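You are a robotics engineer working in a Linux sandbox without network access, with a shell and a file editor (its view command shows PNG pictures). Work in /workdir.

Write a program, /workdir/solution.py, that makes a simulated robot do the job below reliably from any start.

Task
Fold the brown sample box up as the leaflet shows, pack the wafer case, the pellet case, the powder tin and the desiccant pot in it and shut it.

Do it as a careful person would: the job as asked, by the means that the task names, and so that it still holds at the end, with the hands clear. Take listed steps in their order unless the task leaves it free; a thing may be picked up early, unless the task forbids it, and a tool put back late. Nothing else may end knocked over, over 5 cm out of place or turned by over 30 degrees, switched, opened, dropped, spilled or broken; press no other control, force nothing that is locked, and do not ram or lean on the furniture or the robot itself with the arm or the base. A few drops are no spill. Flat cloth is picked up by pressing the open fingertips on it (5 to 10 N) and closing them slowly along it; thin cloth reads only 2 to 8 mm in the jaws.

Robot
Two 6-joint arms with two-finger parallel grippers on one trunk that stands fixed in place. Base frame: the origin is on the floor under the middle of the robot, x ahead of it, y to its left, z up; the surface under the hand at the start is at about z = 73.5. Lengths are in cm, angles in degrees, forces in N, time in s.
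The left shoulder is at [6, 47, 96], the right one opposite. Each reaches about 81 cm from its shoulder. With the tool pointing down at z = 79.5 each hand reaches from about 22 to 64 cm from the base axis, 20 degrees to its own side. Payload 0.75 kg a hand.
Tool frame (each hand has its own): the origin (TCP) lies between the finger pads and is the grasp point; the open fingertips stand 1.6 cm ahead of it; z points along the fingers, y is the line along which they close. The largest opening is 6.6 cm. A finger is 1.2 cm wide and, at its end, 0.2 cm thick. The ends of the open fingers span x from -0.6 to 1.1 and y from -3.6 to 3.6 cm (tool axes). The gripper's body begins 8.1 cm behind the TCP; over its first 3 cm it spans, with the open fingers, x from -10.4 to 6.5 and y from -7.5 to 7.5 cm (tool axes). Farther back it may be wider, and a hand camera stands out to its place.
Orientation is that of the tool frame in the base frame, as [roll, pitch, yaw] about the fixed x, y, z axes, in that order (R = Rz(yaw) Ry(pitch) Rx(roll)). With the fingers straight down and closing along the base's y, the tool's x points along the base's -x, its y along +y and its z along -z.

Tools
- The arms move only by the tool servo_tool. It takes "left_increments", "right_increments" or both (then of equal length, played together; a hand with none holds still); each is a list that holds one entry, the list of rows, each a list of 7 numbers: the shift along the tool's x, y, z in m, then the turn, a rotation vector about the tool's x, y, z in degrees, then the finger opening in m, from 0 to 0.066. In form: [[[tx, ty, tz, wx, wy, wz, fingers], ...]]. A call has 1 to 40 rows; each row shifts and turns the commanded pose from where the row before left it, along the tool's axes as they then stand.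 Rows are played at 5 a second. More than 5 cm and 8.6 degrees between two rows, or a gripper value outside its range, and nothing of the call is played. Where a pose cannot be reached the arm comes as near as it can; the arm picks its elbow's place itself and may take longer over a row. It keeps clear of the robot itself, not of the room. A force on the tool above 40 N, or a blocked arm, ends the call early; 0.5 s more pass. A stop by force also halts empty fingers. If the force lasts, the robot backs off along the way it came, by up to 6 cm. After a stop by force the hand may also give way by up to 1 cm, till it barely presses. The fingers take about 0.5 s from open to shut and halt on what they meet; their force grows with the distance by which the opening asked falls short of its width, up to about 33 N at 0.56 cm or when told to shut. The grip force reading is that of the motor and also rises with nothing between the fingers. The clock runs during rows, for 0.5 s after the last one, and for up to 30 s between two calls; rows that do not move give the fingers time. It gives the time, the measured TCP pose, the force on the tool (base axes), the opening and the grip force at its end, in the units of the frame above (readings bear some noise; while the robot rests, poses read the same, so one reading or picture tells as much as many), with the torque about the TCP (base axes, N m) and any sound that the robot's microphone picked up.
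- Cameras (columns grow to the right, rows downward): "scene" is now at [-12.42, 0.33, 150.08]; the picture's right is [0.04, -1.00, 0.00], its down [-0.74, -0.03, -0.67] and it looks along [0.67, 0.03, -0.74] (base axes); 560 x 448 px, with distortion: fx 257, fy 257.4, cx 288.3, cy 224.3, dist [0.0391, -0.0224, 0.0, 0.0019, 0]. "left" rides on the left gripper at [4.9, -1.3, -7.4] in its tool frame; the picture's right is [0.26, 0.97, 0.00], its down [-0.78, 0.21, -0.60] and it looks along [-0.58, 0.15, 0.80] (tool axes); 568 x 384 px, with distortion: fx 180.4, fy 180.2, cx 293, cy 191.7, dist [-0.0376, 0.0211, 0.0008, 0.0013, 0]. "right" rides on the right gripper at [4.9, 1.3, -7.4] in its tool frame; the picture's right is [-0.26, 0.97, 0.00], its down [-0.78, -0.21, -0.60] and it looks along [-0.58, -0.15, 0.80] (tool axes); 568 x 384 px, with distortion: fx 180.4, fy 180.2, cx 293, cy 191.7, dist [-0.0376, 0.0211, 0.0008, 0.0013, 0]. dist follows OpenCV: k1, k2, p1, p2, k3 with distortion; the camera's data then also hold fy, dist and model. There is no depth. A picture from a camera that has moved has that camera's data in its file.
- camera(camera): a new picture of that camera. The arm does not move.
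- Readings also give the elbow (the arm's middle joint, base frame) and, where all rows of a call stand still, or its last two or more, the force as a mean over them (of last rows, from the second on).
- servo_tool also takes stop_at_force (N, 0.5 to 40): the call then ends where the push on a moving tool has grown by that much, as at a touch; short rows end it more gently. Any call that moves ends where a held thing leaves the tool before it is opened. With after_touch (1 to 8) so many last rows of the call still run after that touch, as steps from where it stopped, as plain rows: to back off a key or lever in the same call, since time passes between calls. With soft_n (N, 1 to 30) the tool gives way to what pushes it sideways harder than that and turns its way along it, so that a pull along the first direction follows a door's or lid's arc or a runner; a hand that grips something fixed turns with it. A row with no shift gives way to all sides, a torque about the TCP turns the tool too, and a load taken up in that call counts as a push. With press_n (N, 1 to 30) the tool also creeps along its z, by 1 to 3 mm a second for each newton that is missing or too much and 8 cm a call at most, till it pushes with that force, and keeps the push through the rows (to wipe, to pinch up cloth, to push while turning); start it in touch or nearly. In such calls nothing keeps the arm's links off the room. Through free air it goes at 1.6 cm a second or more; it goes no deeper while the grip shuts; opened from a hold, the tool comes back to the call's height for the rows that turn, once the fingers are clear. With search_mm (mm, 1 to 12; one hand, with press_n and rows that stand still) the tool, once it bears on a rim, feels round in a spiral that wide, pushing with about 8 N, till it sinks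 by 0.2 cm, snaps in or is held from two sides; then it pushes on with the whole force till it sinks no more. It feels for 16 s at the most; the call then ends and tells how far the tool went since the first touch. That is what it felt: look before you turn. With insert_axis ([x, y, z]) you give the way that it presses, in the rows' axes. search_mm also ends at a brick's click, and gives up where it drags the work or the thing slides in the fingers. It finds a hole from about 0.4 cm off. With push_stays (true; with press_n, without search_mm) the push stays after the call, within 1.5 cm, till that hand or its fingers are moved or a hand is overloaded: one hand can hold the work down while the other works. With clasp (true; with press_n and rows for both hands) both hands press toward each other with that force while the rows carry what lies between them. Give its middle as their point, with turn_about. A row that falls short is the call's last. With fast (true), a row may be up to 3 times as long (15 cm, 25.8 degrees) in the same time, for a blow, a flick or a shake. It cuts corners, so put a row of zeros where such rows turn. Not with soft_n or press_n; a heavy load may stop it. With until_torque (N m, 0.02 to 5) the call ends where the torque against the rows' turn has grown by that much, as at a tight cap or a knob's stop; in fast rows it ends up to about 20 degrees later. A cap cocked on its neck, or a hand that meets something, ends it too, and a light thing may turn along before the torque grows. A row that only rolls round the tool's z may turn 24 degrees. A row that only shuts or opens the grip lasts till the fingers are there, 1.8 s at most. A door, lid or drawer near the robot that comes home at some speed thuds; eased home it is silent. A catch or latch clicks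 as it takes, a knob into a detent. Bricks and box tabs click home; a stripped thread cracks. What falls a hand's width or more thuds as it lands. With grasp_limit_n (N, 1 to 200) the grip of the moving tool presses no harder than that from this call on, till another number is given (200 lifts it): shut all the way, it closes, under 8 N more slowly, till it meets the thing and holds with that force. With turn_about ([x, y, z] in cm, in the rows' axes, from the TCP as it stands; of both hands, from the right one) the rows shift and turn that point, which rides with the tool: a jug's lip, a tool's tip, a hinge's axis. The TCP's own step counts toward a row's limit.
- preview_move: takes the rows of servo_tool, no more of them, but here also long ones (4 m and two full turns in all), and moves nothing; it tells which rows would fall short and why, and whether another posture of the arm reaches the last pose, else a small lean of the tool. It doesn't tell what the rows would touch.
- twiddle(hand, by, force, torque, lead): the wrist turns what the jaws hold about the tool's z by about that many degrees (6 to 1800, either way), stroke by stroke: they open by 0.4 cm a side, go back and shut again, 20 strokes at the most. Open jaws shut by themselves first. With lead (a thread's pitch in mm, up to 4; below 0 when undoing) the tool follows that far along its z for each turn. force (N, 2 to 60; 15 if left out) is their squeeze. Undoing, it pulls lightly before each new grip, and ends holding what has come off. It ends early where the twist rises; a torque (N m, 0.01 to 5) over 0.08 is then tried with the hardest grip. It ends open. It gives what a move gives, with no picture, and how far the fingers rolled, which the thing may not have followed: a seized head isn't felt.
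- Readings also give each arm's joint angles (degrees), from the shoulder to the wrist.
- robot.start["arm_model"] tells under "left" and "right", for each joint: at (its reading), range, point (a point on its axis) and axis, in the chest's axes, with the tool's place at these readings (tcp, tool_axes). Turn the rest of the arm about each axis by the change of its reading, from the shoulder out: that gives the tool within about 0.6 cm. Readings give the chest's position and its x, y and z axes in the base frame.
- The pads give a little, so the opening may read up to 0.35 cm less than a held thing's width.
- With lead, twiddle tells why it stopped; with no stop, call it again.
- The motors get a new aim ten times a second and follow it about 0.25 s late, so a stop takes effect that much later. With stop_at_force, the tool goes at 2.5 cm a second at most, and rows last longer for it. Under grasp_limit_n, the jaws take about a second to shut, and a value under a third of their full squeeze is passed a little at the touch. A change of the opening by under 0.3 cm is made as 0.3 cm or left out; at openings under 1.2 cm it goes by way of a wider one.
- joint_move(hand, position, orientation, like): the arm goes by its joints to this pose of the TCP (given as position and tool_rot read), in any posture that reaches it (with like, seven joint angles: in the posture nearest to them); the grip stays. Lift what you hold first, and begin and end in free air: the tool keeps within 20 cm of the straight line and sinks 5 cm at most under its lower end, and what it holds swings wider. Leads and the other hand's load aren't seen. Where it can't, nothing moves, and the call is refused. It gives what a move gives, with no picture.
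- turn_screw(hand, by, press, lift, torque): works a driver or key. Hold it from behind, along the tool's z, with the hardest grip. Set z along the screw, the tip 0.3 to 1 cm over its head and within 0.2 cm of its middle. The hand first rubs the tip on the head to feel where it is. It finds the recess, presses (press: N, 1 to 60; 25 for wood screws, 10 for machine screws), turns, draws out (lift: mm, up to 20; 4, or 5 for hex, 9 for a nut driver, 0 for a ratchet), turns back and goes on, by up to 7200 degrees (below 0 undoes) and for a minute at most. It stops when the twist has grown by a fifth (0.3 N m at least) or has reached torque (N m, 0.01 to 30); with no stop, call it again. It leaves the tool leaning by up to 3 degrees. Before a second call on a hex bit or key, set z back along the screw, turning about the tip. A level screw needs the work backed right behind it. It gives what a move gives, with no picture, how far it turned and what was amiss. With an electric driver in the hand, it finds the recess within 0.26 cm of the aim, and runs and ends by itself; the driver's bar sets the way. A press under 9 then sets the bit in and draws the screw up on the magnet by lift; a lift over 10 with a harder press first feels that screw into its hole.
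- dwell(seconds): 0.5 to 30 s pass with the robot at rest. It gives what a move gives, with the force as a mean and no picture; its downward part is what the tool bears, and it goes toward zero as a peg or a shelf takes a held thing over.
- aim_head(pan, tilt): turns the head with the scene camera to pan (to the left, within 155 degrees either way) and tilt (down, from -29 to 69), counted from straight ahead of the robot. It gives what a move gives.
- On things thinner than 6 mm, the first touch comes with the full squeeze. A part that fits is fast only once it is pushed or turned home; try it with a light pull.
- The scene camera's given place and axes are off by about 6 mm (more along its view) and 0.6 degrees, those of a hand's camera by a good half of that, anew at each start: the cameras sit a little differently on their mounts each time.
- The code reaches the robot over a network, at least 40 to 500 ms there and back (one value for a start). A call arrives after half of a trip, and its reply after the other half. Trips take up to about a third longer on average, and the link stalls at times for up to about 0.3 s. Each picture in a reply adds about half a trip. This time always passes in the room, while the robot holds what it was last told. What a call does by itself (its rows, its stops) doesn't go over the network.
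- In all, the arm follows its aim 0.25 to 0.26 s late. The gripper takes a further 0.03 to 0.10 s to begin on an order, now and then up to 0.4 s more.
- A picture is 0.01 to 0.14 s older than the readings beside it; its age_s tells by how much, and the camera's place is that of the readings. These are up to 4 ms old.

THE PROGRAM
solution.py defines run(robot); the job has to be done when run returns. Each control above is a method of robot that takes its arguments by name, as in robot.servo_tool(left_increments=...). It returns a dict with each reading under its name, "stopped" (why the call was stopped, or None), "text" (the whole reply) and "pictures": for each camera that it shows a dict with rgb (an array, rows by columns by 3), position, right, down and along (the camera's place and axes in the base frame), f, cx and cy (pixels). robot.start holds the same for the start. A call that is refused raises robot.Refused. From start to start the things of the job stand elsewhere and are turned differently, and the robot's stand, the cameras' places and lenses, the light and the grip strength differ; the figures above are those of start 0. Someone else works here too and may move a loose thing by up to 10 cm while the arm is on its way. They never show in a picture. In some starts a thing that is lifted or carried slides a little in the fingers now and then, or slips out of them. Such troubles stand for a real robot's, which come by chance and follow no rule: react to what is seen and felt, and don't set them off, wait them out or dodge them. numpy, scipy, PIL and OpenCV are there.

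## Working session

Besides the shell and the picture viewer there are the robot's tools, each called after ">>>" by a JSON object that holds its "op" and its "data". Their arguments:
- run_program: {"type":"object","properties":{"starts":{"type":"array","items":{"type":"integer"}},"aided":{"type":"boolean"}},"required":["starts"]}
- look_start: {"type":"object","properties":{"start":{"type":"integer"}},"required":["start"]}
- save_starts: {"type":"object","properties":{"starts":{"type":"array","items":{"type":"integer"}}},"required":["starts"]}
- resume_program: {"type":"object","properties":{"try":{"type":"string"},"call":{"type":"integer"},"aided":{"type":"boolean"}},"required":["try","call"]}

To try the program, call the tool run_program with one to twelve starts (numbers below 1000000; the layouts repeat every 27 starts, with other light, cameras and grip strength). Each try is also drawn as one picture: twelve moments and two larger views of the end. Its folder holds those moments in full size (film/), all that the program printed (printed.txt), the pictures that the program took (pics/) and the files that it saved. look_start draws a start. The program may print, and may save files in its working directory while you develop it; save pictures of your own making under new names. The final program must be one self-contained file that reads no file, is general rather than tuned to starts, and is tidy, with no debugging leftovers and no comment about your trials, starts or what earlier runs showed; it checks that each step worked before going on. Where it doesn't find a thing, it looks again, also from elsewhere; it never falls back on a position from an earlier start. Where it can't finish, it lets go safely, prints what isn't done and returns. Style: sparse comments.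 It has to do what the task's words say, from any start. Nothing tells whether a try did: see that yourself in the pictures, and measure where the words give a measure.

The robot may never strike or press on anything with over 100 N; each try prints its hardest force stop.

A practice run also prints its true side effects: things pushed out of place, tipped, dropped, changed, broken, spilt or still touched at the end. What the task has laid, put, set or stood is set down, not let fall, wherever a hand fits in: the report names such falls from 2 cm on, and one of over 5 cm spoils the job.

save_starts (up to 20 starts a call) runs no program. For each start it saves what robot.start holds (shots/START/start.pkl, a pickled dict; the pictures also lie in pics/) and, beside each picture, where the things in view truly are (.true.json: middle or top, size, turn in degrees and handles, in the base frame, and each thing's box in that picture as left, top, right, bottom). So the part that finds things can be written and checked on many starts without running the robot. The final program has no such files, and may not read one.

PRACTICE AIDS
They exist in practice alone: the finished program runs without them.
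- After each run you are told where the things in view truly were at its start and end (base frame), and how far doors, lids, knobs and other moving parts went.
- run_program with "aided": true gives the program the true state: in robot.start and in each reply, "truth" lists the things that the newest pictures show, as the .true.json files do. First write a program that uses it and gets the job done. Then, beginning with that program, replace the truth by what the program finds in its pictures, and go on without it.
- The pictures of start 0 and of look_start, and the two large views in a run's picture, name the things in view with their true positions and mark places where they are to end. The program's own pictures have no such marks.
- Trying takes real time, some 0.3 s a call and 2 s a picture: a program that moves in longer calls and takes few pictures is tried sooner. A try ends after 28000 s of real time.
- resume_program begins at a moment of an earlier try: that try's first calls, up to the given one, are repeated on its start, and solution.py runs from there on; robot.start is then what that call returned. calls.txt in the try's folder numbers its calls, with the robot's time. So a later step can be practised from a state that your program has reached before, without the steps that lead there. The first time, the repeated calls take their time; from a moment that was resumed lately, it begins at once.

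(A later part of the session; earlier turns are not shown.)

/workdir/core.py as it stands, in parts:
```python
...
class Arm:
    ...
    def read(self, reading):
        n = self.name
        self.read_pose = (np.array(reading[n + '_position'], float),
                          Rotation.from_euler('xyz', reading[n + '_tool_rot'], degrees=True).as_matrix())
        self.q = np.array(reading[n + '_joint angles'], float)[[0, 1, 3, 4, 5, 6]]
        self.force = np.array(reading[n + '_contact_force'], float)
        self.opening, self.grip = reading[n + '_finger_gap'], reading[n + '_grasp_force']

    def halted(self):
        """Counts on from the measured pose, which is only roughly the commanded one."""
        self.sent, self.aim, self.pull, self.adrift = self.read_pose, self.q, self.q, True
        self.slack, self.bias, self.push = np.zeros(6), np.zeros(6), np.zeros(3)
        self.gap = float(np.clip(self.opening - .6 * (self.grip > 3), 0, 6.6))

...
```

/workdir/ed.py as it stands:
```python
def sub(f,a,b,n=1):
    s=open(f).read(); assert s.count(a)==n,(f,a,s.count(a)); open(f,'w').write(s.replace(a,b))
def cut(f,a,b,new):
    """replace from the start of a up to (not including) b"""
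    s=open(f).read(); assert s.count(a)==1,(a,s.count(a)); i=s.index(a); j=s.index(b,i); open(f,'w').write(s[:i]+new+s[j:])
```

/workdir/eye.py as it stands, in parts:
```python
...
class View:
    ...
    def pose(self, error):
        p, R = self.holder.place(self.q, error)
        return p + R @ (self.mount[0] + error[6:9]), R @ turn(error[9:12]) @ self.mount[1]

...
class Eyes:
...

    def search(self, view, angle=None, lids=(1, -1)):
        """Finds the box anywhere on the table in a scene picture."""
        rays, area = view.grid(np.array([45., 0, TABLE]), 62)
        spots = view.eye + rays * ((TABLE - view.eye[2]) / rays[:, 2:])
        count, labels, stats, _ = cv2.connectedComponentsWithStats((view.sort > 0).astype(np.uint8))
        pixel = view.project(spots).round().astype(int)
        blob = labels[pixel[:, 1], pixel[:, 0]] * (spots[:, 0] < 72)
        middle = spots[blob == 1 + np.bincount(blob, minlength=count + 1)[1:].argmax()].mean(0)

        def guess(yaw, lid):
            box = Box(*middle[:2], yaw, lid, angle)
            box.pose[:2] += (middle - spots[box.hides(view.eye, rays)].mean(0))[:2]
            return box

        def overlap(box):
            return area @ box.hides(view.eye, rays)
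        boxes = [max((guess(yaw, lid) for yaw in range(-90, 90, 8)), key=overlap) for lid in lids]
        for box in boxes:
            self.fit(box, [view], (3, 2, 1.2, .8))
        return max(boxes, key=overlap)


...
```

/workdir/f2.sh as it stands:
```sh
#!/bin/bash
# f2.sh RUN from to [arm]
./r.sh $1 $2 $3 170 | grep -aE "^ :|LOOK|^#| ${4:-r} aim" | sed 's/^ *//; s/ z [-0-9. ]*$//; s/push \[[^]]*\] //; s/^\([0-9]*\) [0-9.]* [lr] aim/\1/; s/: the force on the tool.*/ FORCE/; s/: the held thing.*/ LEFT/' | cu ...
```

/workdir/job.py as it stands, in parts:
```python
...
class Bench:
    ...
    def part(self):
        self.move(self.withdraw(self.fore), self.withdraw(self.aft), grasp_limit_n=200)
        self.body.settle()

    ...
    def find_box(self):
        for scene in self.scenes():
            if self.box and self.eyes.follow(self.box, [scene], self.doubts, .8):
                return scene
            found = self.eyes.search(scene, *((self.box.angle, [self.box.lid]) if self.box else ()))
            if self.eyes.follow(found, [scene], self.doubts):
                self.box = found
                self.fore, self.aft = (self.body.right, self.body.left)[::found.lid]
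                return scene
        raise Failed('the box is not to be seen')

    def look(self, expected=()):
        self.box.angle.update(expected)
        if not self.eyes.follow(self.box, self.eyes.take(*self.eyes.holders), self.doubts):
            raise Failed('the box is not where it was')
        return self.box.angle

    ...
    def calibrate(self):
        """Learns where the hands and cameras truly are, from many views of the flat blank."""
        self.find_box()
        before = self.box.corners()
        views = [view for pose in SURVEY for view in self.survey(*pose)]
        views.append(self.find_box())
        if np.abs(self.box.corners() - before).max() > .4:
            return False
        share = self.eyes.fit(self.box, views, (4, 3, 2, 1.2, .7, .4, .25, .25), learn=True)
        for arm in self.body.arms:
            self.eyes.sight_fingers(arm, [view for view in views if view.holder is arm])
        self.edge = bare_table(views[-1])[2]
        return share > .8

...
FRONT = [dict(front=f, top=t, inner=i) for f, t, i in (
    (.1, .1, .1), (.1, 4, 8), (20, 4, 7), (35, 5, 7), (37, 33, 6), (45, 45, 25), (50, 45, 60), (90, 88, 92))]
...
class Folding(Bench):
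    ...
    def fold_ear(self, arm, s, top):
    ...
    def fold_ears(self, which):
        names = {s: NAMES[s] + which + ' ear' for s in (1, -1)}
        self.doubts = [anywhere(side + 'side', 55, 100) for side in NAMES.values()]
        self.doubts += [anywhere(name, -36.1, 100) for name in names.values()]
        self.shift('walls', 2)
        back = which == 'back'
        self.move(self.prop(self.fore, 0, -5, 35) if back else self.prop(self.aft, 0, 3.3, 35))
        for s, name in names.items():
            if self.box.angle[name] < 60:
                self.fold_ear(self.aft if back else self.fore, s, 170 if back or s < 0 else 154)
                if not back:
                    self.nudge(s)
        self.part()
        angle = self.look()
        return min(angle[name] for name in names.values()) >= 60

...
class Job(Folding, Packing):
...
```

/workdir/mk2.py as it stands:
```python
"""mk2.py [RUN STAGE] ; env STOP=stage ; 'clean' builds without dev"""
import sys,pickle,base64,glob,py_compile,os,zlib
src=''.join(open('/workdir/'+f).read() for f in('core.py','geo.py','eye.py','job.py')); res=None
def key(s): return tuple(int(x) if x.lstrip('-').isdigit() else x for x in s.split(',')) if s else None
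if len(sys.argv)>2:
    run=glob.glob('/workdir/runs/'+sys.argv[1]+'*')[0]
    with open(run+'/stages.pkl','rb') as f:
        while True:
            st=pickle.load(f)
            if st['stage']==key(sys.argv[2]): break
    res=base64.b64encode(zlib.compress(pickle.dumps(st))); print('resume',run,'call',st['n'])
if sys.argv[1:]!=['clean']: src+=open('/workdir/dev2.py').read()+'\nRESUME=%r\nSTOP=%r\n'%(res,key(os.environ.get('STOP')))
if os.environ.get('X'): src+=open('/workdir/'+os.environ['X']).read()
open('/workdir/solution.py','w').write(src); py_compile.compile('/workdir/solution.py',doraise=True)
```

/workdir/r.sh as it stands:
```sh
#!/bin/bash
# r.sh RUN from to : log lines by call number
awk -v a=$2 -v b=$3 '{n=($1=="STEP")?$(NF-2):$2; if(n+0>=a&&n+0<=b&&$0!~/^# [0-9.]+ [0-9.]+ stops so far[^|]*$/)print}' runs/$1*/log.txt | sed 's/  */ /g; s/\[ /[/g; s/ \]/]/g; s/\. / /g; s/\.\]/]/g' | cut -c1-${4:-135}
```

```bash
cd /workdir && ./f2.sh 043_start77 122 180 r
```

```text
: 123 nS=67 nFE=-16 nBE=82 fS=67 fFE=-7 fBE=81
124 [6.43 -3.93 3.47] err [-0.24 -0.35 -0.42] F [-5 -4 4] gap 0.0 21.8 => fFE=141
125 [5.21 -9.51 8.68] err [-0.23 -0.21 -0.58] F [2 2 -5] gap 0.0 22.5 => fFE=72
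126 [10.65 -4.5 8.24] err [-0.34 -0.31 -0.84] F [0 0 -5] gap 0.0 22.1 => fS=75
127 [-7.44 -3.45 3.29] err [0.33 -0.39 -0.23] F [1 1 2] gap 0.0 21.7 => nS=64 nFE=153
128 [-5.21 -9.51 8.68] err [-0.12 -0.23 -0.24] F [-1 0 -4] gap 0.0 22.1 => nFE=79
129 [-10.65 -4.5 8.24] err [-0.09 -0.15 -0.4] F [0 1 -4] gap 0.0 21.8 => nS=77
130 [0.44 -12 12] err [-0.11 -0.05 -0.35] F [-5 -2 0] gap 0.0 22.0
LOOK 133 3 0.94 [41.3 -6.6 -8.9] d [-0.6 -0.4 -0.9] nS=76/77 nFE=87/79 fS=76/75 fFE=77/72
134 [-0 -14.97 1.12] err [-0.2 -0.23 -0.34] F [-1 -0 4] gap 6.59 0.1
135 [0 -14.97 0.32] err [-0.23 -0.25 -0.12] F [-2 -2 23] gap 6.58 0.2
136 [-0.25 -15.2 0.18] err [0 -0.05 0.01] F [-4 -3 22] gap 6.58 0.1
137 [-0.29 -15.25 0.03] err [0.05 0.02 0.08] F [5 3 14] gap 6.59 0.4
138 [-0.27 -15.23 0.08] err [-0.01 -0.01 0.01] F [4 2 10] gap 6.59 0.2
139 [-0.27 -15.23 0.08] err [-0.11 0.09 -0.02] F [2 2 10] gap 5.73 7.0
140 [-0.38 -15.14 0.35] err [-0.02 0.15 -0] F [-3 -5 21] gap 5.7 8.2 => top=4 inner=4
141 [-0.38 -15.1 0.65] err [0.01 0.11 0.02] F [-4 -6 21] gap 5.66 7.4 => top=8 inner=7
142 [-0.38 -15.03 0.95] err [-0.04 0.17 -0.01] F [-2 -5 20] gap 5.62 7.6 => top=12 inner=11
143 [-0.38 -14.94 1.23] err [-0.05 0.16 -0.03] F [-2 -5 18] gap 5.57 7.8 => top=15 inner=14
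144 [-0.38 -14.81 1.51] err [-0.01 0.26 0.01] F [-4 -6 21] gap 5.5 7.3 => top=21
145 [-0.38 -14.65 1.77] err [-0.01 0.06 -0.11] F [-2 -6 20] gap 5.22 7.3 => top=27
146 [-0.41 -16.11 4.64] err [0.04 -0.08 -0.19] F [6 6 -4] gap 6.19 0.1 => top=8 inner=-1
147 [0.58 -12 12] err [-0.02 0.03 0.06] F [6 4 -2] gap 6.19 0.1
LOOK 150 3 0.94 [41.5 -6.1 -9] d [-0.6 -0.4 -1] front=0/-0 top=2/8 inner=6/-1 nS=76/77 nFE=87/79 fS=77/75 fFE=77/72
151 [3.5 -19 10] err [-0.02 -0.13 -0.09] F [0 1 3] gap 6.19 0.1
153 [3.5 -17.28 1.97] err [-0.11 -0.13 -0.22] F [-4 -2 4] gap 3.98 0.0
154 [3.5 -6.07 8.9] err [0.2 -0.45 -0.12] F [-4 -4 2] gap 6.59 0.0 => front=70 top=16 inner=4 nFE=83 fS=70 fFE=82 => nS=91 nFE=89
156 [3.5 -3.02 8.07] err [-0.35 -0.06 -0.19] F [-7 -7 9] gap 6.59 0.1 => front=91 top=47 inner=10 nFE=93 fFE=107
157 [3.5 -2.65 6.59] err [-0.27 -0.07 -0.03] F [-3 -3 19] gap 6.5 0.2 => top=88 nFE=97 fS=92 fFE=114
158 [3.5 -18 10] err [-0.07 0.11 -0.13] F [6 3 -4] gap 6.59 0.0 => front=49 top=45 inner=2 nFE=88 fS=75 fFE=75
LOOK 161 3 0.84 [41.8 -6 -8.8] d [-0.5 -0.2 -0.8] front=46/49 top=41/45 inner=22/2 nS=75/91 fS=77/75
162 [3.5 -19 7] err [-0.09 0.03 -0.04] F [1 1 2] gap 6.59 0.0
163 [3.5 -6.77 5.28] err [-0.06 -0.11 -0.2] F [-5 -4 4] gap 5.98 0.5 => front=90 top=62 fFE=110
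164 [3.5 -6.58 3.84] err [-0.04 -0.24 -0.21] F [-2 -2 6] gap 6.03 1.4 => top=87 inner=9 fS=91
165 [3.5 -6.8 3.07] err [-0.06 0.17 0.81] F [-9 -4 19] gap 5.04 0.7 => inner=12
166 [3.5 -6.68 2.25] err [0.01 0.38 1.24] F [-9 -3 21] gap 3.57 11.7 => top=56 inner=63 nFE=91 fFE=106
167 [3.5 -6.5 0.9] err [0.13 0.02 0.29] F [-5 -7 4] gap 2.85 4.5 => top=87 inner=67 fFE=90
168 [3.5 -7.33 1.7] err [0.07 -0.12 -0.32] F [3 2 -7] gap 0.83 23.2 => top=73 inner=108
# 169 369.6 heard: click, click
169 [3.5 -7.33 0.8] err [-0.04 -0.19 -0.52] F [4 2 18] gap 0.86 12.6 => top=81 inner=99
170 [3.5 -7.33 8] err [-0.03 -0.26 -0.64] F [1 1 -5] gap 2.98 0.0
171 [1.5 -7.15 5] err [-0.04 -0.06 -0.06] F [5 4 26] gap 4.94 0.1 => top=87 inner=92
172 [0.02 -12 12] err [-0.19 -0.03 -0.2] F [7 4 -2] gap 4.98 0.1
174 [0.02 -12 12] err [-0.18 -0.06 -0.19] F [5 3 -2] gap 4.98 0.2
LOOK 177 3 0.94 [41.7 -6.2 -8.9] d [-0.6 -0.4 -0.9] front=88/89 top=88/87 inner=92/92 nS=86/91 fS=90/89 fFE=77/90
```

```bash
cd /workdir && python3 - <<'E'
from ed import *
sub('job.py',"self.fold_ear(self.aft if back else self.fore, s, 170 if back or s < 0 else 154)","self.fold_ear(self.aft if back else self.fore, s, 170)")
E
cat > xr.py <<'E'

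_until2=Job.until
def until2(self,step,*a):
    if STATE.get('skip')==(step.__name__,*a):
        for arm in self.body.arms: arm.read(self.robot.start); arm.halted()
        self.box.angle.update(front=50,top=45,inner=60); self.doubts=[FRONT]; self.part(); self.look()
    return _until2(self,step,*a)
Job.until=until2
E
X=xr.py STOP=fold_wing,1 python3 mk2.py 042_start66 lock_front
```

```text
resume /workdir/runs/042_start66 call 144
```

>>> {"op": "resume_program", "data": {"try": "042_start66", "call": 186, "aided": true}}

```text
start 66: the program ran to its end; ended at 404 s after 32 calls; force stops 0; side effects: none; picture: runs/044_start66/film.png
truly, at the start (base frame, cm): brown sample box middle [51.0, 2.3, 73.6], turned -7.0 degrees; wafer case middle [39.4, 34.0, 74.4], turned -35.0 degrees; brown sample box inside top [51.0, 2.5, 73.8], turned -7.0 degrees; pellet case middle [47.2, 39.7, 74.4], turned 147.0 degrees; powder tin middle [46.0, -33.7, 74.5], turned 106.0 degrees; desiccant pot middle [59.3, -25.0, 74.5], turned 70.0 degrees; brown sample box left front ear middle [39.3, -6.5, 73.6], turned to -0.0 degrees (shut 90.0, open 0.0); brown sample box left side middle [40.5, 3.6, 73.6], turned to -0.0 degrees (shut 90.0, open 0.0); brown sample box wall top middle [49.4, -10.4, 73.6], turned to -0.0 degrees (shut 90.0, open 0.0); brown sample box inner wall middle [49.1, -13.1, 73.6], turned to 0.0 degrees (shut 90.0, open 0.0); brown sample box front wall middle [49.8, -7.7, 73.6], turned to -0.0 degrees (shut 90.0, open 0.0); brown sample box left lid wing middle [44.0, 23.3, 73.6], turned to 0.0 degrees (shut 90.0, open 0.0); brown sample box left back ear middle [41.8, 13.6, 73.6], turned to 0.0 degrees (shut 90.0, open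 0.0); brown sample box lid middle [53.4, 21.8, 73.6], turned to 0.0 degrees (shut 90.0, open 0.0); brown sample box back wall middle [52.3, 12.3, 73.6], turned to -0.0 degrees (shut 90.0, open 0.0); brown sample box lid flap middle [54.6, 30.8, 73.6], turned to 0.0 degrees (shut 90.0, open 0.0)
truly, at the end (base frame, cm): brown sample box middle [41.7, -5.8, 73.6], turned -7.0 degrees; wafer case middle [39.4, 34.0, 74.4], turned -35.0 degrees; brown sample box inside top [41.7, -5.6, 73.8], turned -7.0 degrees; pellet case middle [47.2, 39.7, 74.4], turned 147.0 degrees; powder tin middle [46.0, -33.7, 74.5], turned 106.0 degrees; desiccant pot middle [59.3, -25.0, 74.5], turned 70.0 degrees; brown sample box wall top middle [40.8, -13.0, 78.5], turned to 83.3 degrees (shut 90.0, open 0.0); brown sample box front wall middle [40.8, -13.4, 76.1], turned to 89.4 degrees (shut 90.0, open 0.0); brown sample box inner wall middle [40.8, -12.7, 76.2], turned to 95.8 degrees (shut 90.0, open 0.0); brown sample box right front ear middle [46.0, -13.7, 76.1], turned to 89.6 degrees (shut 90.0, open 0.0); brown sample box lid flap middle [45.2, 22.7, 73.7], turned to 0.2 degrees (shut 90.0, open 0.0); brown sample box left lid wing middle [34.7, 15.2, 73.7], turned to 0.2 degrees (shut 90.0, open 0.0); brown sample box lid middle [44.1, 13.7, 73.7], turned to -0.0 degrees (shut 90.0, open 0.0); brown sample box left side middle [33.7, -4.8, 76.1], turned to 91.3 degrees (shut 90.0, open 0.0); brown sample box right side middle [49.8, -6.8, 76.1], turned to 88.9 degrees (shut 90.0, open 0.0); brown sample box right lid wing middle [53.6, 12.9, 73.7], turned to 0.3 degrees (shut 90.0, open 0.0)
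truly, parts that move: brown sample box left front ear turns from 90 (shut) to 0 (open) degrees: -0 at the start, -28.6 to 156.3 on the way, 89.6 at the end; brown sample box left side turns from 90 (shut) to 0 (open) degrees: -0 at the start, -0 to 148 on the way, 91.3 at the end; brown sample box wall top turns from 90 (shut) to 0 (open) degrees: -0 at the start, -0 to 88.3 on the way, 83.3 at the end; brown sample box inner wall turns from 90 (shut) to 0 (open) degrees: 0 at the start, 0 to 110.3 on the way, 95.8 at the end; brown sample box front wall turns from 90 (shut) to 0 (open) degrees: -0 at the start, -0.3 to 91.4 on the way, 89.4 at the end; brown sample box left lid wing turns from 90 (shut) to 0 (open) degrees: 0 at the start, 0 to 0.3 on the way, 0.2 at the end; brown sample box left back ear turns from 90 (shut) to 0 (open) degrees: 0 at the start, -28.6 to 160.2 on the way, 81.3 at the end; brown sample box lid turns from 90 (shut) to 0 (open) degrees: 0 at the start, -0.1 to 0.1 on the way, -0 at the end
```

```bash
cd /workdir && ./f2.sh 044_start66 144 190 r
```

```text
145 [0.19 -12 12] err [0.2 0.51 0.27] F [7 5 -2] gap 6.6 0.1 => front=49 top=44 inner=50 nS=76 nFE=80 nBE=82 fS=75 fFE=80 fBE=79
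LOOK 150 3 0.90 [41.7 -5.6 -7.7] d [0.4 0.1 0.3] front=50/49 top=40/44 inner=55/50 nS=62/76 nFE=84/80
151 [3.5 -19 10] err [-0.08 -0.04 -0.21] F [2 2 3] gap 6.6 0.0 => nS=90 nFE=88
154 [3.5 -19 7] err [0.07 -0.21 -0.3] F [2 0 2] gap 6.6 0.1
155 [3.5 -5.4 5.19] err [0.22 -0.39 -0.29] F [-7 -7 4] gap 6.04 1.0 => front=82 top=38 inner=46 fFE=99
156 [3.5 -5.69 4.01] err [0.26 0.04 0.38] F [-7 -6 11] gap 5.02 0.8 => front=91 nFE=108 fS=78 fFE=111
157 [3.5 -5.84 2.93] err [0.39 0.11 0.95] F [-11 -11 19] gap 4.36 1.4 => top=43 inner=57 nFE=113 fS=86
# 158 367.9 stopped in row 2 (right hand) LEFT
# 158 forces [array([-4., 6., 23]), array([-11., -11., 19])] -> [array([-2., 2., 1]), array([-4., -2., 2])]
158 [3.5 -6.25 2] err [-0.13 0.11 -0.18] F [-4 -2 2] gap 3.17 0.8 => front=87 top=66 inner=80 nFE=90 fFE=89
# 159 forces [array([-2., 2., 1]), array([-4., -2., 2])] -> [array([-5., 8., 19]), array([-6., -5., -1])]
159 [3.5 -6.25 2] err [-0.15 0.06 -0.23] F [-6 -5 -1] gap 3.2 1.4
160 [3.5 -6.5 0.9] err [0.21 0.29 0.72] F [-10 -9 4] gap 2.71 3.1 => top=70 inner=84
161 [3.5 -7.33 1.7] err [0.1 0.15 0.01] F [3 2 -9] gap 0.82 28.7 => front=90 inner=110
162 [3.5 -7.33 0.8] err [0.14 0.06 0.15] F [-2 -3 21] gap 0.89 14.0 => top=79 inner=101 fS=89
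163 [3.5 -7.33 1.7] err [0.04 0.12 -0.17] F [6 4 -9] gap 0.82 28.8
164 [3.5 -7.33 0.8] err [0.06 0.01 0.06] F [-0 -1 21] gap 0.86 15.3
# 165 382.1 heard: click, click
165 [3.5 -7.33 1.7] err [0.08 0.08 -0.3] F [4 3 -10] gap 0.82 29.0
166 [3.5 -7.33 0.8] err [0.14 0.11 0.15] F [2 -0 21] gap 0.86 15.0
167 [3.5 -7.33 8] err [0.03 0.07 0.15] F [-1 -2 -4] gap 2.97 0.0
168 [1.5 -7.15 5] err [0.15 0.01 0.05] F [2 1 20] gap 4.95 0.1 => top=83 inner=96
169 [-0.11 -12 12] err [0.12 0.13 0.43] F [7 5 -2] gap 4.95 0.0
171 [-0.11 -12 12] err [0.03 0.11 0.5] F [5 4 -1] gap 4.95 0.0
LOOK 176 3 0.94 [42.1 -5.7 -7.1] d [0.4 0.1 -0.1] front=90/89 top=88/83 inner=92/96 nS=88/91 nFE=84/90 fS=89/89 fFE=83/90
```

```bash
cd /workdir && grep -aE "^(LOOK|STEP|FAIL)" /tmp/m12/log.txt | tail -22 | cut -c1-150; for s in 54 58 77 79; do grep -aE "^(LOOK)" runs/042_start$s*/log.txt | tail -3 | cut -c1-130; done
```

```text
LOOK 358 3 0.96 [42.  -5.4  0.4] d [ 0.  -0.  -0.2] back=32/36 lid=9/4 nFE=84/89 fFE=81/89
STEP shut_lid call 358 t 651.2
LOOK 373 3 0.95 [42.4 -5.4  1.9] d [-0.  -0.  -0.2] back=41/43 lid=45/43 flap=85/46 nFE=84/89 fFE=81/89
STEP shut_lid call 373 t 683.6
LOOK 388 3 0.96 [43.2 -4.3 -0.4] d [-0.1  0.  -0. ] back=42/43 lid=46/45 flap=85/46 nFE=84/89 fFE=82/89
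STEP shut_lid call 388 t 716.6
LOOK 403 3 0.95 [44.1 -3.5 -3.4] d [-0.  0. -0.] back=42/43 lid=46/45 flap=85/46 nFE=84/89 fFE=82/89
STEP shut_lid call 403 t 749.6
LOOK 418 3 0.95 [45.3 -2.7 -6.3] d [-0.1  0.  -0.1] back=42/43 lid=46/45 flap=85/46 nFE=84/89 fFE=82/89
STEP shut_lid call 418 t 782.6
LOOK 433 3 0.15 [45.3 -2.7 -6.3] d [ 3.1 18.6 -0.6] back=90/52 lid=90/53 flap=85/50 nFE=84/89 fFE=82/89
FAIL shut_lid the box is not where it was
STEP regroup call 433 t 815.8
STEP make_room call 434 t 818.1
LOOK 436 1 0.14 [45.3 -2.7 -6.3] d [ 3.1 18.6 -0.7] back=90/44 lid=90/46 flap=85/49 nFE=84/89 fFE=82/89
LOOK 436 1 0.69 [ 42.1 -18.7 -94.3] d [ -0.1   2.6 -88.7] back=83/44 lid=62/46 flap=85/49 nFE=84/89 fFE=82/89
FAIL regroup the left hand cannot reach [ 72. -16.  86.]
STEP regroup call 436 t 820.4
STEP make_room call 437 t 822.1
LOOK 439 1 0.69 [ 42.1 -18.7 -94.3] d [ -0.1   2.6 -88.7] back=83/43 lid=62/45 flap=85/49 nFE=84/89 fFE=82/89
LOOK 439 1 0.66 [ 42.1 -20.4  84.5] d [ -0.1   0.9 -89.9] back=90/43 lid=84/45 flap=85/49 nFE=84/89 fFE=82/89
FAIL regroup the left hand cannot reach [ 12. -16.  86.]
LOOK 439 3 0.94 [43.1  4.5 -0.8] d [0.  0.2 0.2] back=9/9 lid=7/13 nBE=84/91 fFE=82/90 fBE=84/89
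LOOK 446 3 0.93 [43.1  4.5 -0.5] d [0.  0.2 0.5] back=31/9 lid=10/7 nBE=84/91 fFE=82/90 fBE=84/89
LOOK 461 3 0.97 [42.7  5.3  1. ] d [-0.1  0.2  1. ] top=88/94 inner=92/86 back=87/88 lid=91/94 nBE=84/89 fFE=82/90 fBE=84/89
LOOK 403 3 0.94 [43.1 -4.   1.8] d [-0.3  0.2 -0.2] back=8/10 lid=8/11 nBE=84/92 fFE=84/90 fBE=84/89
LOOK 410 3 0.93 [43.  -4.   1.8] d [-0.4  0.2 -0.2] back=35/10 lid=6/6 nBE=84/92 fFE=84/90 fBE=84/89
LOOK 425 3 0.96 [43.1 -5.   0.6] d [-0.4  0.1  0.6] top=88/92 inner=92/87 back=87/88 lid=94/95 nBE=84/89 fFE=84/90 fBE=84/89
LOOK 438 3 0.93 [43.2 -4.4  2.2] d [-0.5 -0.3 -0.8] back=8/9 lid=8/14 nFE=85/90 nBE=84/88 fFE=82/90
LOOK 445 3 0.88 [43.1 -4.4  2.7] d [-0.7 -0.5 -1.3] top=87/83 inner=92/96 back=31/9 lid=9/7 nFE=85/90 nBE=84/88 fFE=82/90
LOOK 460 3 0.97 [43.1 -5.2  1.9] d [-0.7 -0.4 -1.1] back=87/87 lid=91/93 nFE=84/90 nBE=84/89 fFE=82/90 fBE=84/89
LOOK 446 1 0.89 [43.7 -4.2  2.3] d [0.4 0.3 1.3] top=88/93 inner=92/86 back=45/46 lid=40/38 nFE=83/90 nBE=84/88 fFE=82/90
LOOK 450 3 0.94 [43.7 -4.1  1.9] d [0.4 0.4 0.9] top=88/93 inner=92/86 back=47/46 lid=38/38 nFE=83/90 nBE=84/88 fFE=82/90
LOOK 465 3 0.97 [43.5 -4.7  0.9] d [0.4 0.4 0.9] top=88/94 inner=92/86 back=88/87 lid=90/93 nFE=84/90 nBE=84/89 fFE=82/90 fBE=84/8
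```

```bash
cd /workdir && cp eye.py eye_ctx10.py && python3 - <<'E'
from ed import *
sub('eye.py','''    def search(self, view, angle=None, lids=(1, -1)):
        """Finds the box anywhere on the table in a scene picture."""''','''    def search(self, view, known, states):
        """Finds the box anywhere on the table in a scene picture: flat, or as it is `known`, or in one of the states."""''')
sub('eye.py',"        def guess(yaw, lid):","        def guess(yaw, lid, angle):")
sub('eye.py',"""        boxes = [max((guess(yaw, lid) for yaw in range(-90, 90, 8)), key=overlap) for lid in lids]
""","""        kinds = [(known.lid, {**known.angle, **state}) for state in [{}, *states]] if known else [(1, None), (-1, None)]
        yaws = known.pose[2] + np.arange(-64, 65, 8) if known else range(-90, 90, 8)
        boxes = [max((guess(yaw, *kind) for yaw in yaws), key=overlap) for kind in kinds]
""")
sub('job.py',"found = self.eyes.search(scene, *((self.box.angle, [self.box.lid]) if self.box else ()))","found = self.eyes.search(scene, self.box, self.doubts[0] if self.doubts else [])")
sub('job.py','''blank."""
        self.find_box()
        before''','''blank."""
        self.box = None
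        self.find_box()
        before''')
E
python3 mk2.py && timeout 560 python3 sim2.py 12 | tail -3; grep -aE "^(LOOK|STEP|FAIL|CRASH)" /tmp/m12/log.txt | tail -12 | cut -c1-130
```

```text
Trying again: the left hand cannot reach [ 40. -22.  88.]
Not done: shut the lid
END 12 856 159
STEP make_room call 435 t 819.6
LOOK 437 1 0.17 [45.2 -2.8 -7. ] d [ 3.4 18.6 -0.7] back=90/43 lid=90/46 flap=85/50 nFE=85/89 fFE=85/89
LOOK 437 1 0.93 [ 41.7 -21.3  -6.7] d [-0.1  0.1 -0.4] back=42/43 lid=45/46 flap=85/50 nFE=85/89 fFE=84/89
LOOK 441 3 0.95 [ 41.7 -21.4  -6.2] d [-0.1  0.   0.1] back=40/42 lid=46/44 flap=85/49 nFE=85/89 fFE=84/89
STEP shut_lid call 441 t 824.6
FAIL shut_lid the left hand cannot reach [ 40. -22.  85.]
STEP regroup call 444 t 839.1
STEP make_room call 445 t 841.4
LOOK 447 1 0.93 [ 41.9 -23.3  -8. ] d [-0.1  0.1 -0. ] back=39/42 lid=47/45 flap=85/49 nFE=85/89 fFE=84/89
LOOK 451 3 0.95 [ 42.  -23.4  -8. ] d [-0. -0. -0.] back=40/41 lid=45/44 flap=85/49 nFE=85/89 fFE=84/89
STEP shut_lid call 451 t 848.0
FAIL shut_lid the left hand cannot reach [ 40. -22.  88.]
```

>>> {"op": "run_program", "data": {"starts": [109,110,111,113,114,116,117,118,119,121,122,123], "aided": true}}

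```text
start 109: the program ran to its end; ended at 987 s after 448 calls; force stops 0; side effects: none; picture: runs/045_start109/film.png
truly, at the start (base frame, cm): brown sample box middle [46.7, 19.8, 73.6], turned -1.0 degrees; wafer case middle [31.0, 33.3, 74.4], turned -71.0 degrees; brown sample box inside top [46.7, 20.0, 73.8], turned -1.0 degrees; pellet case middle [34.4, 54.0, 74.4], turned 169.0 degrees; powder tin middle [48.7, -22.9, 74.5], turned -118.0 degrees; desiccant pot middle [34.0, 2.4, 74.5], turned 149.0 degrees; brown sample box left front ear middle [36.1, 9.7, 73.6], turned to -0.0 degrees (shut 90.0, open 0.0); brown sample box inner wall middle [46.5, 4.3, 73.6], turned to 0.0 degrees (shut 90.0, open 0.0); brown sample box left back ear middle [36.3, 29.9, 73.6], turned to 0.0 degrees (shut 90.0, open 0.0); brown sample box wall top middle [46.6, 7.0, 73.6], turned to -0.0 degrees (shut 90.0, open 0.0); brown sample box left lid wing middle [37.5, 39.8, 73.6], turned to 0.0 degrees (shut 90.0, open 0.0); brown sample box front wall middle [46.6, 9.7, 73.6], turned to -0.0 degrees (shut 90.0, open 0.0); brown sample box back wall middle [46.9, 29.9, 73.6], turned to -0.0 degrees (shut 90.0, open 0.0); brown sample box left side middle [36.2, 19.9, 73.6], turned to -0.0 degrees (shut 90.0, open 0.0); brown sample box lid middle [47.0, 39.4, 73.6], turned to 0.0 degrees (shut 90.0, open 0.0); brown sample box lid flap middle [47.1, 48.5, 73.6], turned to 0.0 degrees (shut 90.0, open 0.0)
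truly, at the end (base frame, cm): brown sample box middle [42.0, -4.5, 73.6], turned 2.0 degrees; brown sample box wall top middle [42.3, -11.9, 78.4], turned to 94.4 degrees (shut 90.0, open 0.0); brown sample box front wall middle [42.3, -12.2, 76.1], turned to 89.4 degrees (shut 90.0, open 0.0); brown sample box inner wall middle [42.2, -11.5, 76.0], turned to 85.2 degrees (shut 90.0, open 0.0)
truly, parts that move: brown sample box left front ear turns from 90 (shut) to 0 (open) degrees: -0 at the start, -33.1 to 161.5 on the way, 90 at the end; brown sample box inner wall turns from 90 (shut) to 0 (open) degrees: 0 at the start, 0 to 107.7 on the way, 85.2 at the end; brown sample box left back ear turns from 90 (shut) to 0 (open) degrees: 0 at the start, -33 to 169.4 on the way, 89.4 at the end; brown sample box wall top turns from 90 (shut) to 0 (open) degrees: -0 at the start, -0.3 to 97.9 on the way, 94.4 at the end; brown sample box left lid wing turns from 90 (shut) to 0 (open) degrees: 0 at the start, 0 to 172 on the way, 90.3 at the end; brown sample box front wall turns from 90 (shut) to 0 (open) degrees: -0 at the start, -0.2 to 91.4 on the way, 89.4 at the end; brown sample box back wall turns from 90 (shut) to 0 (open) degrees: -0 at the start, -0.2 to 90.5 on the way, 87.5 at the end; brown sample box left side turns from 90 (shut) to 0 (open) degrees: -0 at the start, -0 to 149.3 on the way, 89.7 at the end
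The box is folded, packed and shut.

start 110: the program ran to its end; ended at 927 s after 423 calls; force stops 0; side effects: none; picture: runs/045_start110/film.png
truly, at the start (base frame, cm): brown sample box middle [43.8, -5.5, 73.6], turned -18.0 degrees; wafer case middle [36.6, 26.9, 74.4], turned 81.0 degrees; brown sample box inside top [43.8, -5.3, 73.8], turned -18.0 degrees; pellet case middle [64.6, 32.9, 74.4], turned -102.0 degrees; powder tin middle [35.9, -27.4, 74.5], turned 175.0 degrees; desiccant pot middle [47.0, -27.7, 74.5], turned -68.0 degrees; brown sample box left lid wing middle [40.9, 16.4, 73.6], turned to 0.0 degrees (shut 90.0, open 0.0); brown sample box left back ear middle [36.9, 7.3, 73.6], turned to 0.0 degrees (shut 90.0, open 0.0); brown sample box lid middle [49.9, 13.2, 73.6], turned to 0.0 degrees (shut 90.0, open 0.0); brown sample box back wall middle [46.9, 4.1, 73.6], turned to -0.0 degrees (shut 90.0, open 0.0); brown sample box lid flap middle [52.7, 21.8, 73.6], turned to 0.0 degrees (shut 90.0, open 0.0); brown sample box left front ear middle [30.6, -12.0, 73.6], turned to -0.0 degrees (shut 90.0, open 0.0); brown sample box front wall middle [40.7, -15.1, 73.6], turned to -0.0 degrees (shut 90.0, open 0.0); brown sample box wall top middle [39.8, -17.7, 73.6], turned to -0.0 degrees (shut 90.0, open 0.0); brown sample box left side middle [33.7, -2.2, 73.6], turned to -0.0 degrees (shut 90.0, open 0.0); brown sample box inner wall middle [39.0, -20.2, 73.6], turned to 0.0 degrees (shut 90.0, open 0.0)
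truly, at the end (base frame, cm): brown sample box middle [41.8, -5.4, 73.6], turned -1.0 degrees; brown sample box inside top [41.8, -5.2, 73.8], turned -1.0 degrees; column lid middle [56.1, 64.5, 74.5], turned 180.0 degrees; relief valve middle [63.0, 56.5, 75.5], turned 180.0 degrees; brown sample box wall top middle [41.7, -12.7, 78.4], turned to 93.0 degrees (shut 90.0, open 0.0); brown sample box front wall middle [41.7, -13.0, 76.1], turned to 89.5 degrees (shut 90.0, open 0.0); brown sample box inner wall middle [41.7, -12.4, 76.0], turned to 87.5 degrees (shut 90.0, open 0.0); column lid middle [64.3, 64.5, 74.5], turned 180.0 degrees; brass nut middle [59.0, 72.0, 74.3], turned 180.0 degrees
truly, parts that move: brown sample box left lid wing turns from 90 (shut) to 0 (open) degrees: 0 at the start, 0 to 172 on the way, 90.7 at the end; brown sample box left back ear turns from 90 (shut) to 0 (open) degrees: 0 at the start, -28.7 to 167.7 on the way, 89.4 at the end; brown sample box lid turns from 90 (shut) to 0 (open) degrees: 0 at the start, -0.2 to 94.2 on the way, 94.2 at the end; brown sample box back wall turns from 90 (shut) to 0 (open) degrees: -0 at the start, -0.2 to 90.5 on the way, 87.5 at the end; brown sample box lid flap turns from 90 (shut) to 0 (open) degrees: 0 at the start, 0 to 106.7 on the way, 84 at the end; brown sample box left front ear turns from 90 (shut) to 0 (open) degrees: -0 at the start, -28.7 to 155 on the way, 90 at the end; brown sample box front wall turns from 90 (shut) to 0 (open) degrees: -0 at the start, -0.2 to 90.9 on the way, 89.5 at the end; brown sample box wall top turns from 90 (shut) to 0 (open) degrees: -0 at the start, -0 to 93 on the way, 93 at the end
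The box is folded, packed and shut.

start 111: the program ran to its end; ended at 986 s after 436 calls; force stops 0; side effects: none; picture: runs/045_start111/film.png
truly, at the start (base frame, cm): brown sample box middle [44.9, 9.5, 73.6], turned 2.0 degrees; wafer case middle [62.6, 41.2, 74.4], turned -32.0 degrees; brown sample box inside top [44.9, 9.6, 73.8], turned 2.0 degrees; pellet case middle [57.0, 48.4, 74.4], turned 18.0 degrees; powder tin middle [54.2, -13.6, 74.5], turned -155.0 degrees; desiccant pot middle [39.0, -28.5, 74.5], turned -160.0 degrees; brown sample box left front ear middle [34.7, -1.2, 73.6], turned to -0.0 degrees (shut 90.0, open 0.0); brown sample box back wall middle [44.5, 19.5, 73.6], turned to -0.0 degrees (shut 90.0, open 0.0); brown sample box left back ear middle [34.0, 19.1, 73.6], turned to 0.0 degrees (shut 90.0, open 0.0); brown sample box left lid wing middle [34.6, 29.0, 73.6], turned to 0.0 degrees (shut 90.0, open 0.0); brown sample box lid middle [44.2, 29.1, 73.6], turned to 0.0 degrees (shut 90.0, open 0.0); brown sample box inner wall middle [45.5, -6.0, 73.6], turned to 0.0 degrees (shut 90.0, open 0.0); brown sample box wall top middle [45.4, -3.3, 73.6], turned to -0.0 degrees (shut 90.0, open 0.0); brown sample box front wall middle [45.3, -0.6, 73.6], turned to -0.0 degrees (shut 90.0, open 0.0); brown sample box left side middle [34.3, 9.1, 73.6], turned to -0.0 degrees (shut 90.0, open 0.0); brown sample box lid flap middle [43.8, 38.2, 73.6], turned to 0.0 degrees (shut 90.0, open 0.0)
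truly, at the end (base frame, cm): brown sample box middle [43.2, -4.5, 73.6], turned 0.0 degrees; brown sample box inside top [43.2, -4.3, 73.8], turned 0.0 degrees; brown sample box wall top middle [43.2, -11.9, 78.4], turned to 91.1 degrees (shut 90.0, open 0.0); relief valve middle [63.0, 66.5, 75.5], turned 180.0 degrees; brown sample box front wall middle [43.2, -12.2, 76.1], turned to 89.4 degrees (shut 90.0, open 0.0); column lid middle [56.1, 74.5, 74.5], turned 180.0 degrees; brown sample box inner wall middle [43.2, -11.5, 76.1], turned to 88.1 degrees (shut 90.0, open 0.0); brown sample box lid flap middle [43.2, -11.0, 76.4], turned to 86.5 degrees (shut 90.0, open 0.0)
truly, parts that move: brown sample box left front ear turns from 90 (shut) to 0 (open) degrees: -0 at the start, -32 to 157.4 on the way, 90 at the end; brown sample box back wall turns from 90 (shut) to 0 (open) degrees: -0 at the start, -0.2 to 90.5 on the way, 87.4 at the end; brown sample box left back ear turns from 90 (shut) to 0 (open) degrees: 0 at the start, -31.9 to 167.9 on the way, 89.4 at the end; brown sample box left lid wing turns from 90 (shut) to 0 (open) degrees: 0 at the start, 0 to 172 on the way, 91 at the end; brown sample box lid turns from 90 (shut) to 0 (open) degrees: 0 at the start, -0.2 to 93.1 on the way, 93 at the end; brown sample box inner wall turns from 90 (shut) to 0 (open) degrees: 0 at the start, 0 to 107.4 on the way, 88.1 at the end; brown sample box wall top turns from 90 (shut) to 0 (open) degrees: -0 at the start, -0 to 91.1 on the way, 91.1 at the end; brown sample box front wall turns from 90 (shut) to 0 (open) degrees: -0 at the start, -0.3 to 90.9 on the way, 89.4 at the end
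The box is folded, packed and shut.

start 113: the program ran to its end; ended at 1011 s after 541 calls; force stops 0; side effects: none; picture: runs/045_start113/film.png
truly, at the start (base frame, cm): brown sample box middle [46.3, 3.4, 73.6], turned 3.0 degrees; wafer case middle [40.8, 45.2, 74.4], turned -163.0 degrees; brown sample box inside top [46.3, 3.6, 73.8], turned 3.0 degrees; pellet case middle [55.6, 37.8, 74.4], turned 36.0 degrees; powder tin middle [46.0, -20.0, 74.5], turned -151.0 degrees; desiccant pot middle [34.8, -15.5, 74.5], turned 0.0 degrees; brown sample box left lid wing middle [35.9, 22.9, 73.6], turned to 0.0 degrees (shut 90.0, open 0.0); brown sample box lid flap middle [45.1, 32.1, 73.6], turned to 0.0 degrees (shut 90.0, open 0.0); brown sample box lid middle [45.5, 23.0, 73.6], turned to 0.0 degrees (shut 90.0, open 0.0); brown sample box left back ear middle [35.4, 12.9, 73.6], turned to 0.0 degrees (shut 90.0, open 0.0); brown sample box back wall middle [45.9, 13.5, 73.6], turned to -0.0 degrees (shut 90.0, open 0.0); brown sample box right lid wing middle [55.0, 23.7, 73.6], turned to 0.0 degrees (shut 90.0, open 0.0); brown sample box left front ear middle [36.3, -7.3, 73.6], turned to -0.0 degrees (shut 90.0, open 0.0); brown sample box left side middle [35.8, 2.9, 73.6], turned to -0.0 degrees (shut 90.0, open 0.0); brown sample box right back ear middle [56.4, 13.9, 73.6], turned to 0.0 degrees (shut 90.0, open 0.0); brown sample box front wall middle [46.8, -6.7, 73.6], turned to -0.0 degrees (shut 90.0, open 0.0)
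truly, at the end (base frame, cm): brown sample box middle [52.2, -21.2, 73.6], turned 34.0 degrees; wafer case middle [47.4, -20.2, 74.7], turned 120.0 degrees; pellet case middle [52.6, -17.6, 74.7], turned -62.0 degrees; powder tin middle [50.9, -25.6, 74.8], turned -67.0 degrees; desiccant pot middle [56.1, -21.8, 74.8], turned 78.0 degrees; brown sample box left side middle [45.4, -25.7, 76.1], turned to 89.8 degrees (shut 90.0, open 0.0); brown sample box left lid wing middle [40.6, -17.9, 84.3], turned to 86.0 degrees (shut 90.0, open 0.0); brown sample box wall top middle [56.3, -27.3, 78.4], turned to 94.5 degrees (shut 90.0, open 0.0); brown sample box inner wall middle [56.1, -27.0, 76.0], turned to 84.7 degrees (shut 90.0, open 0.0); brown sample box lid flap middle [46.2, -12.2, 93.1], turned to -6.4 degrees (shut 90.0, open 0.0); brown sample box left back ear middle [43.6, -18.1, 76.1], turned to 88.0 degrees (shut 90.0, open 0.0); brown sample box lid middle [46.1, -12.1, 84.0], turned to 49.9 degrees (shut 90.0, open 0.0); column lid middle [56.1, 74.5, 74.5], turned 180.0 degrees; brown sample box back wall middle [47.0, -13.3, 75.3], turned to 42.1 degrees (shut 90.0, open 0.0)
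truly, parts that move: brown sample box left lid wing turns from 90 (shut) to 0 (open) degrees: 0 at the start, 0 to 172 on the way, 86 at the end; brown sample box lid flap turns from 90 (shut) to 0 (open) degrees: 0 at the start, -49.6 to 104.8 on the way, -6.4 at the end; brown sample box lid turns from 90 (shut) to 0 (open) degrees: 0 at the start, -0.3 to 92 on the way, 49.9 at the end; brown sample box left back ear turns from 90 (shut) to 0 (open) degrees: 0 at the start, -26.8 to 166.3 on the way, 88 at the end; brown sample box back wall turns from 90 (shut) to 0 (open) degrees: -0 at the start, -0.3 to 90.5 on the way, 42.1 at the end; brown sample box right lid wing turns from 90 (shut) to 0 (open) degrees: 0 at the start, 0 to 172 on the way, 86 at the end; brown sample box left front ear turns from 90 (shut) to 0 (open) degrees: -0 at the start, -26.8 to 157.1 on the way, 89.6 at the end; brown sample box left side turns from 90 (shut) to 0 (open) degrees: -0 at the start, -0 to 147.2 on the way, 89.8 at the end
Trying again: the fingers missed the desiccant pot
Trying again: the box is not where it was
Trying again: the left hand cannot reach [ 48. -21.  88.]
Trying again: the left hand cannot reach [ 49. -21.  88.]
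Trying again: the left hand cannot reach [ 49. -22.  88.]
Not done: shut the lid

start 114: the program ran to its end; ended at 966 s after 458 calls; force stops 0; side effects: none; picture: runs/045_start114/film.png
truly, at the start (base frame, cm): brown sample box middle [41.0, -0.4, 73.6], turned -25.0 degrees; wafer case middle [32.8, 23.8, 74.4], turned 43.0 degrees; brown sample box inside top [41.0, -0.2, 73.8], turned -25.0 degrees; pellet case middle [38.6, 34.0, 74.4], turned -35.0 degrees; powder tin middle [32.7, -25.9, 74.5], turned 91.0 degrees; desiccant pot middle [55.1, -28.7, 74.5], turned -151.0 degrees; brown sample box inner wall middle [34.5, -14.5, 73.6], turned to 0.0 degrees (shut 90.0, open 0.0); brown sample box wall top middle [35.6, -12.0, 73.6], turned to -0.0 degrees (shut 90.0, open 0.0); brown sample box front wall middle [36.8, -9.5, 73.6], turned to -0.0 degrees (shut 90.0, open 0.0); brown sample box left back ear middle [35.5, 13.2, 73.6], turned to 0.0 degrees (shut 90.0, open 0.0); brown sample box left front ear middle [27.1, -5.3, 73.6], turned to -0.0 degrees (shut 90.0, open 0.0); brown sample box left lid wing middle [40.6, 21.7, 73.6], turned to 0.0 degrees (shut 90.0, open 0.0); brown sample box right front ear middle [46.3, -14.1, 73.6], turned to -0.0 degrees (shut 90.0, open 0.0); brown sample box left side middle [31.3, 4.1, 73.6], turned to -0.0 degrees (shut 90.0, open 0.0); brown sample box back wall middle [45.2, 8.8, 73.6], turned to -0.0 degrees (shut 90.0, open 0.0); brown sample box lid middle [49.1, 17.5, 73.6], turned to 0.0 degrees (shut 90.0, open 0.0)
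truly, at the end (base frame, cm): brown sample box middle [43.0, -4.3, 73.6], turned 1.0 degrees; column lid middle [56.1, 69.5, 74.5], turned -180.0 degrees; relief valve middle [63.0, 61.5, 75.5], turned -180.0 degrees; brown sample box wall top middle [43.0, -11.7, 78.4], turned to 92.9 degrees (shut 90.0, open 0.0); brown sample box front wall middle [43.0, -12.0, 76.1], turned to 89.5 degrees (shut 90.0, open 0.0); brown sample box inner wall middle [43.0, -11.3, 76.0], turned to 87.3 degrees (shut 90.0, open 0.0)
truly, parts that move: brown sample box inner wall turns from 90 (shut) to 0 (open) degrees: 0 at the start, -1 to 112.5 on the way, 87.3 at the end; brown sample box wall top turns from 90 (shut) to 0 (open) degrees: -0 at the start, -0 to 93.1 on the way, 92.9 at the end; brown sample box front wall turns from 90 (shut) to 0 (open) degrees: -0 at the start, -0.2 to 91 on the way, 89.5 at the end; brown sample box left back ear turns from 90 (shut) to 0 (open) degrees: 0 at the start, -29.3 to 169.9 on the way, 89.4 at the end; brown sample box left front ear turns from 90 (shut) to 0 (open) degrees: -0 at the start, -29.3 to 154.5 on the way, 90 at the end; brown sample box left lid wing turns from 90 (shut) to 0 (open) degrees: 0 at the start, 0 to 172 on the way, 90.7 at the end; brown sample box right front ear turns from 90 (shut) to 0 (open) degrees: -0 at the start, -19.7 to 154.5 on the way, 89.6 at the end; brown sample box left side turns from 90 (shut) to 0 (open) degrees: -0 at the start, -0 to 148.2 on the way, 89.8 at the end
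Trying again: the fingers missed the powder tin
The box is folded, packed and shut.

start 116: the program ran to its end; ended at 1106 s after 557 calls; force stops 0; side effects: none; picture: runs/045_start116/film.png
truly, at the start (base frame, cm): brown sample box middle [47.3, -5.3, 73.6], turned 19.0 degrees; wafer case middle [41.0, 32.7, 74.4], turned -100.0 degrees; brown sample box inside top [47.2, -5.1, 73.8], turned 19.0 degrees; pellet case middle [60.1, 23.1, 74.4], turned -85.0 degrees; powder tin middle [66.5, -29.8, 74.5], turned -101.0 degrees; desiccant pot middle [57.3, -26.7, 74.5], turned 106.0 degrees; brown sample box lid middle [40.7, 13.2, 73.6], turned to 0.0 degrees (shut 90.0, open 0.0); brown sample box lid flap middle [37.7, 21.8, 73.6], turned to 0.0 degrees (shut 90.0, open 0.0); brown sample box left lid wing middle [31.6, 10.4, 73.6], turned to 0.0 degrees (shut 90.0, open 0.0); brown sample box right lid wing middle [49.6, 16.7, 73.6], turned to 0.0 degrees (shut 90.0, open 0.0); brown sample box back wall middle [43.9, 4.2, 73.6], turned to -0.0 degrees (shut 90.0, open 0.0); brown sample box left back ear middle [34.0, 0.7, 73.6], turned to 0.0 degrees (shut 90.0, open 0.0); brown sample box right back ear middle [53.9, 7.7, 73.6], turned to 0.0 degrees (shut 90.0, open 0.0); brown sample box left side middle [37.3, -8.8, 73.6], turned to -0.0 degrees (shut 90.0, open 0.0); brown sample box right side middle [57.2, -1.7, 73.6], turned to -0.0 degrees (shut 90.0, open 0.0); brown sample box front wall middle [50.6, -14.8, 73.6], turned to -0.0 degrees (shut 90.0, open 0.0)
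truly, at the end (base frame, cm): brown sample box middle [54.7, -25.0, 73.6], turned 37.0 degrees; wafer case middle [49.8, -24.6, 74.7], turned -153.0 degrees; powder tin middle [52.4, -28.5, 74.8], turned 7.0 degrees; desiccant pot middle [57.3, -24.7, 74.8], turned -151.0 degrees; brown sample box left lid wing middle [41.9, -21.0, 84.0], turned to 85.9 degrees (shut 90.0, open 0.0); brown sample box left side middle [48.2, -29.9, 76.1], turned to 89.8 degrees (shut 90.0, open 0.0); column lid middle [56.1, 59.5, 74.5], turned 180.0 degrees; brown sample box left back ear middle [45.9, -22.4, 76.1], turned to 89.4 degrees (shut 90.0, open 0.0); brown sample box lid flap middle [46.5, -14.1, 92.5], turned to 6.1 degrees (shut 90.0, open 0.0); brown sample box wall top middle [59.2, -30.8, 78.4], turned to 94.5 degrees (shut 90.0, open 0.0); relief valve middle [63.0, 51.5, 75.5], turned 180.0 degrees; brown sample box lid middle [47.1, -14.9, 83.5], turned to 47.2 degrees (shut 90.0, open 0.0); brown sample box inner wall middle [58.9, -30.5, 76.0], turned to 84.6 degrees (shut 90.0, open 0.0); column lid middle [64.3, 59.5, 74.5], turned 180.0 degrees; brown sample box back wall middle [48.9, -17.3, 75.0], turned to 34.7 degrees (shut 90.0, open 0.0); pressure gauge middle [71.0, 51.5, 75.3], turned 180.0 degrees
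truly, parts that move: brown sample box lid turns from 90 (shut) to 0 (open) degrees: 0 at the start, -0.1 to 92 on the way, 47.2 at the end; brown sample box lid flap turns from 90 (shut) to 0 (open) degrees: 0 at the start, -19.1 to 106.1 on the way, 6.1 at the end; brown sample box left lid wing turns from 90 (shut) to 0 (open) degrees: 0 at the start, 0 to 172 on the way, 85.9 at the end; brown sample box right lid wing turns from 90 (shut) to 0 (open) degrees: 0 at the start, 0 to 172 on the way, 86.1 at the end; brown sample box back wall turns from 90 (shut) to 0 (open) degrees: -0 at the start, -0.2 to 90.5 on the way, 34.7 at the end; brown sample box left back ear turns from 90 (shut) to 0 (open) degrees: 0 at the start, -28.7 to 168.4 on the way, 89.4 at the end; brown sample box right back ear turns from 90 (shut) to 0 (open) degrees: 0 at the start, -21.3 to 166.7 on the way, 85.9 at the end; brown sample box left side turns from 90 (shut) to 0 (open) degrees: -0 at the start, -0 to 148.1 on the way, 89.8 at the end
Trying again: the box is not where it was
Trying again: the box is not where it was
Trying again: the left hand cannot reach [ 51. -22.  88.]
Trying again: the left hand cannot reach [ 49. -19.  90.]
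Trying again: the left hand cannot reach [ 50. -21.  90.]
Trying again: the left hand cannot reach [ 50. -21.  90.]
Not done: shut the lid

start 117: the program ran to its end; ended at 693 s after 323 calls; force stops 5, the hardest at 40 N; side effects: none; picture: runs/045_start117/film.png
truly, at the start (base frame, cm): brown sample box middle [44.6, 5.6, 73.6], turned 26.0 degrees; wafer case middle [53.9, 34.7, 74.4], turned 31.0 degrees; brown sample box inside top [44.6, 5.8, 73.8], turned 26.0 degrees; pellet case middle [52.8, 45.8, 74.4], turned 144.0 degrees; powder tin middle [36.1, -23.9, 74.5], turned 118.0 degrees; desiccant pot middle [33.2, -17.1, 74.5], turned 176.0 degrees; brown sample box lid middle [36.0, 23.2, 73.6], turned to -0.0 degrees (shut 90.0, open 0.0); brown sample box right lid wing middle [44.5, 27.7, 73.6], turned to 0.0 degrees (shut 90.0, open 0.0); brown sample box back wall middle [40.2, 14.7, 73.6], turned to -0.0 degrees (shut 90.0, open 0.0); brown sample box right back ear middle [49.7, 19.2, 73.6], turned to 0.0 degrees (shut 90.0, open 0.0); brown sample box lid flap middle [32.1, 31.4, 73.6], turned to 0.0 degrees (shut 90.0, open 0.0); brown sample box left lid wing middle [27.3, 19.3, 73.6], turned to 0.0 degrees (shut 90.0, open 0.0); brown sample box left back ear middle [30.8, 10.0, 73.6], turned to 0.0 degrees (shut 90.0, open 0.0); brown sample box right side middle [54.1, 10.2, 73.6], turned to -0.0 degrees (shut 90.0, open 0.0); brown sample box left side middle [35.1, 1.0, 73.6], turned to 0.0 degrees (shut 90.0, open 0.0); brown sample box left front ear middle [39.6, -8.2, 73.6], turned to -0.0 degrees (shut 90.0, open 0.0)
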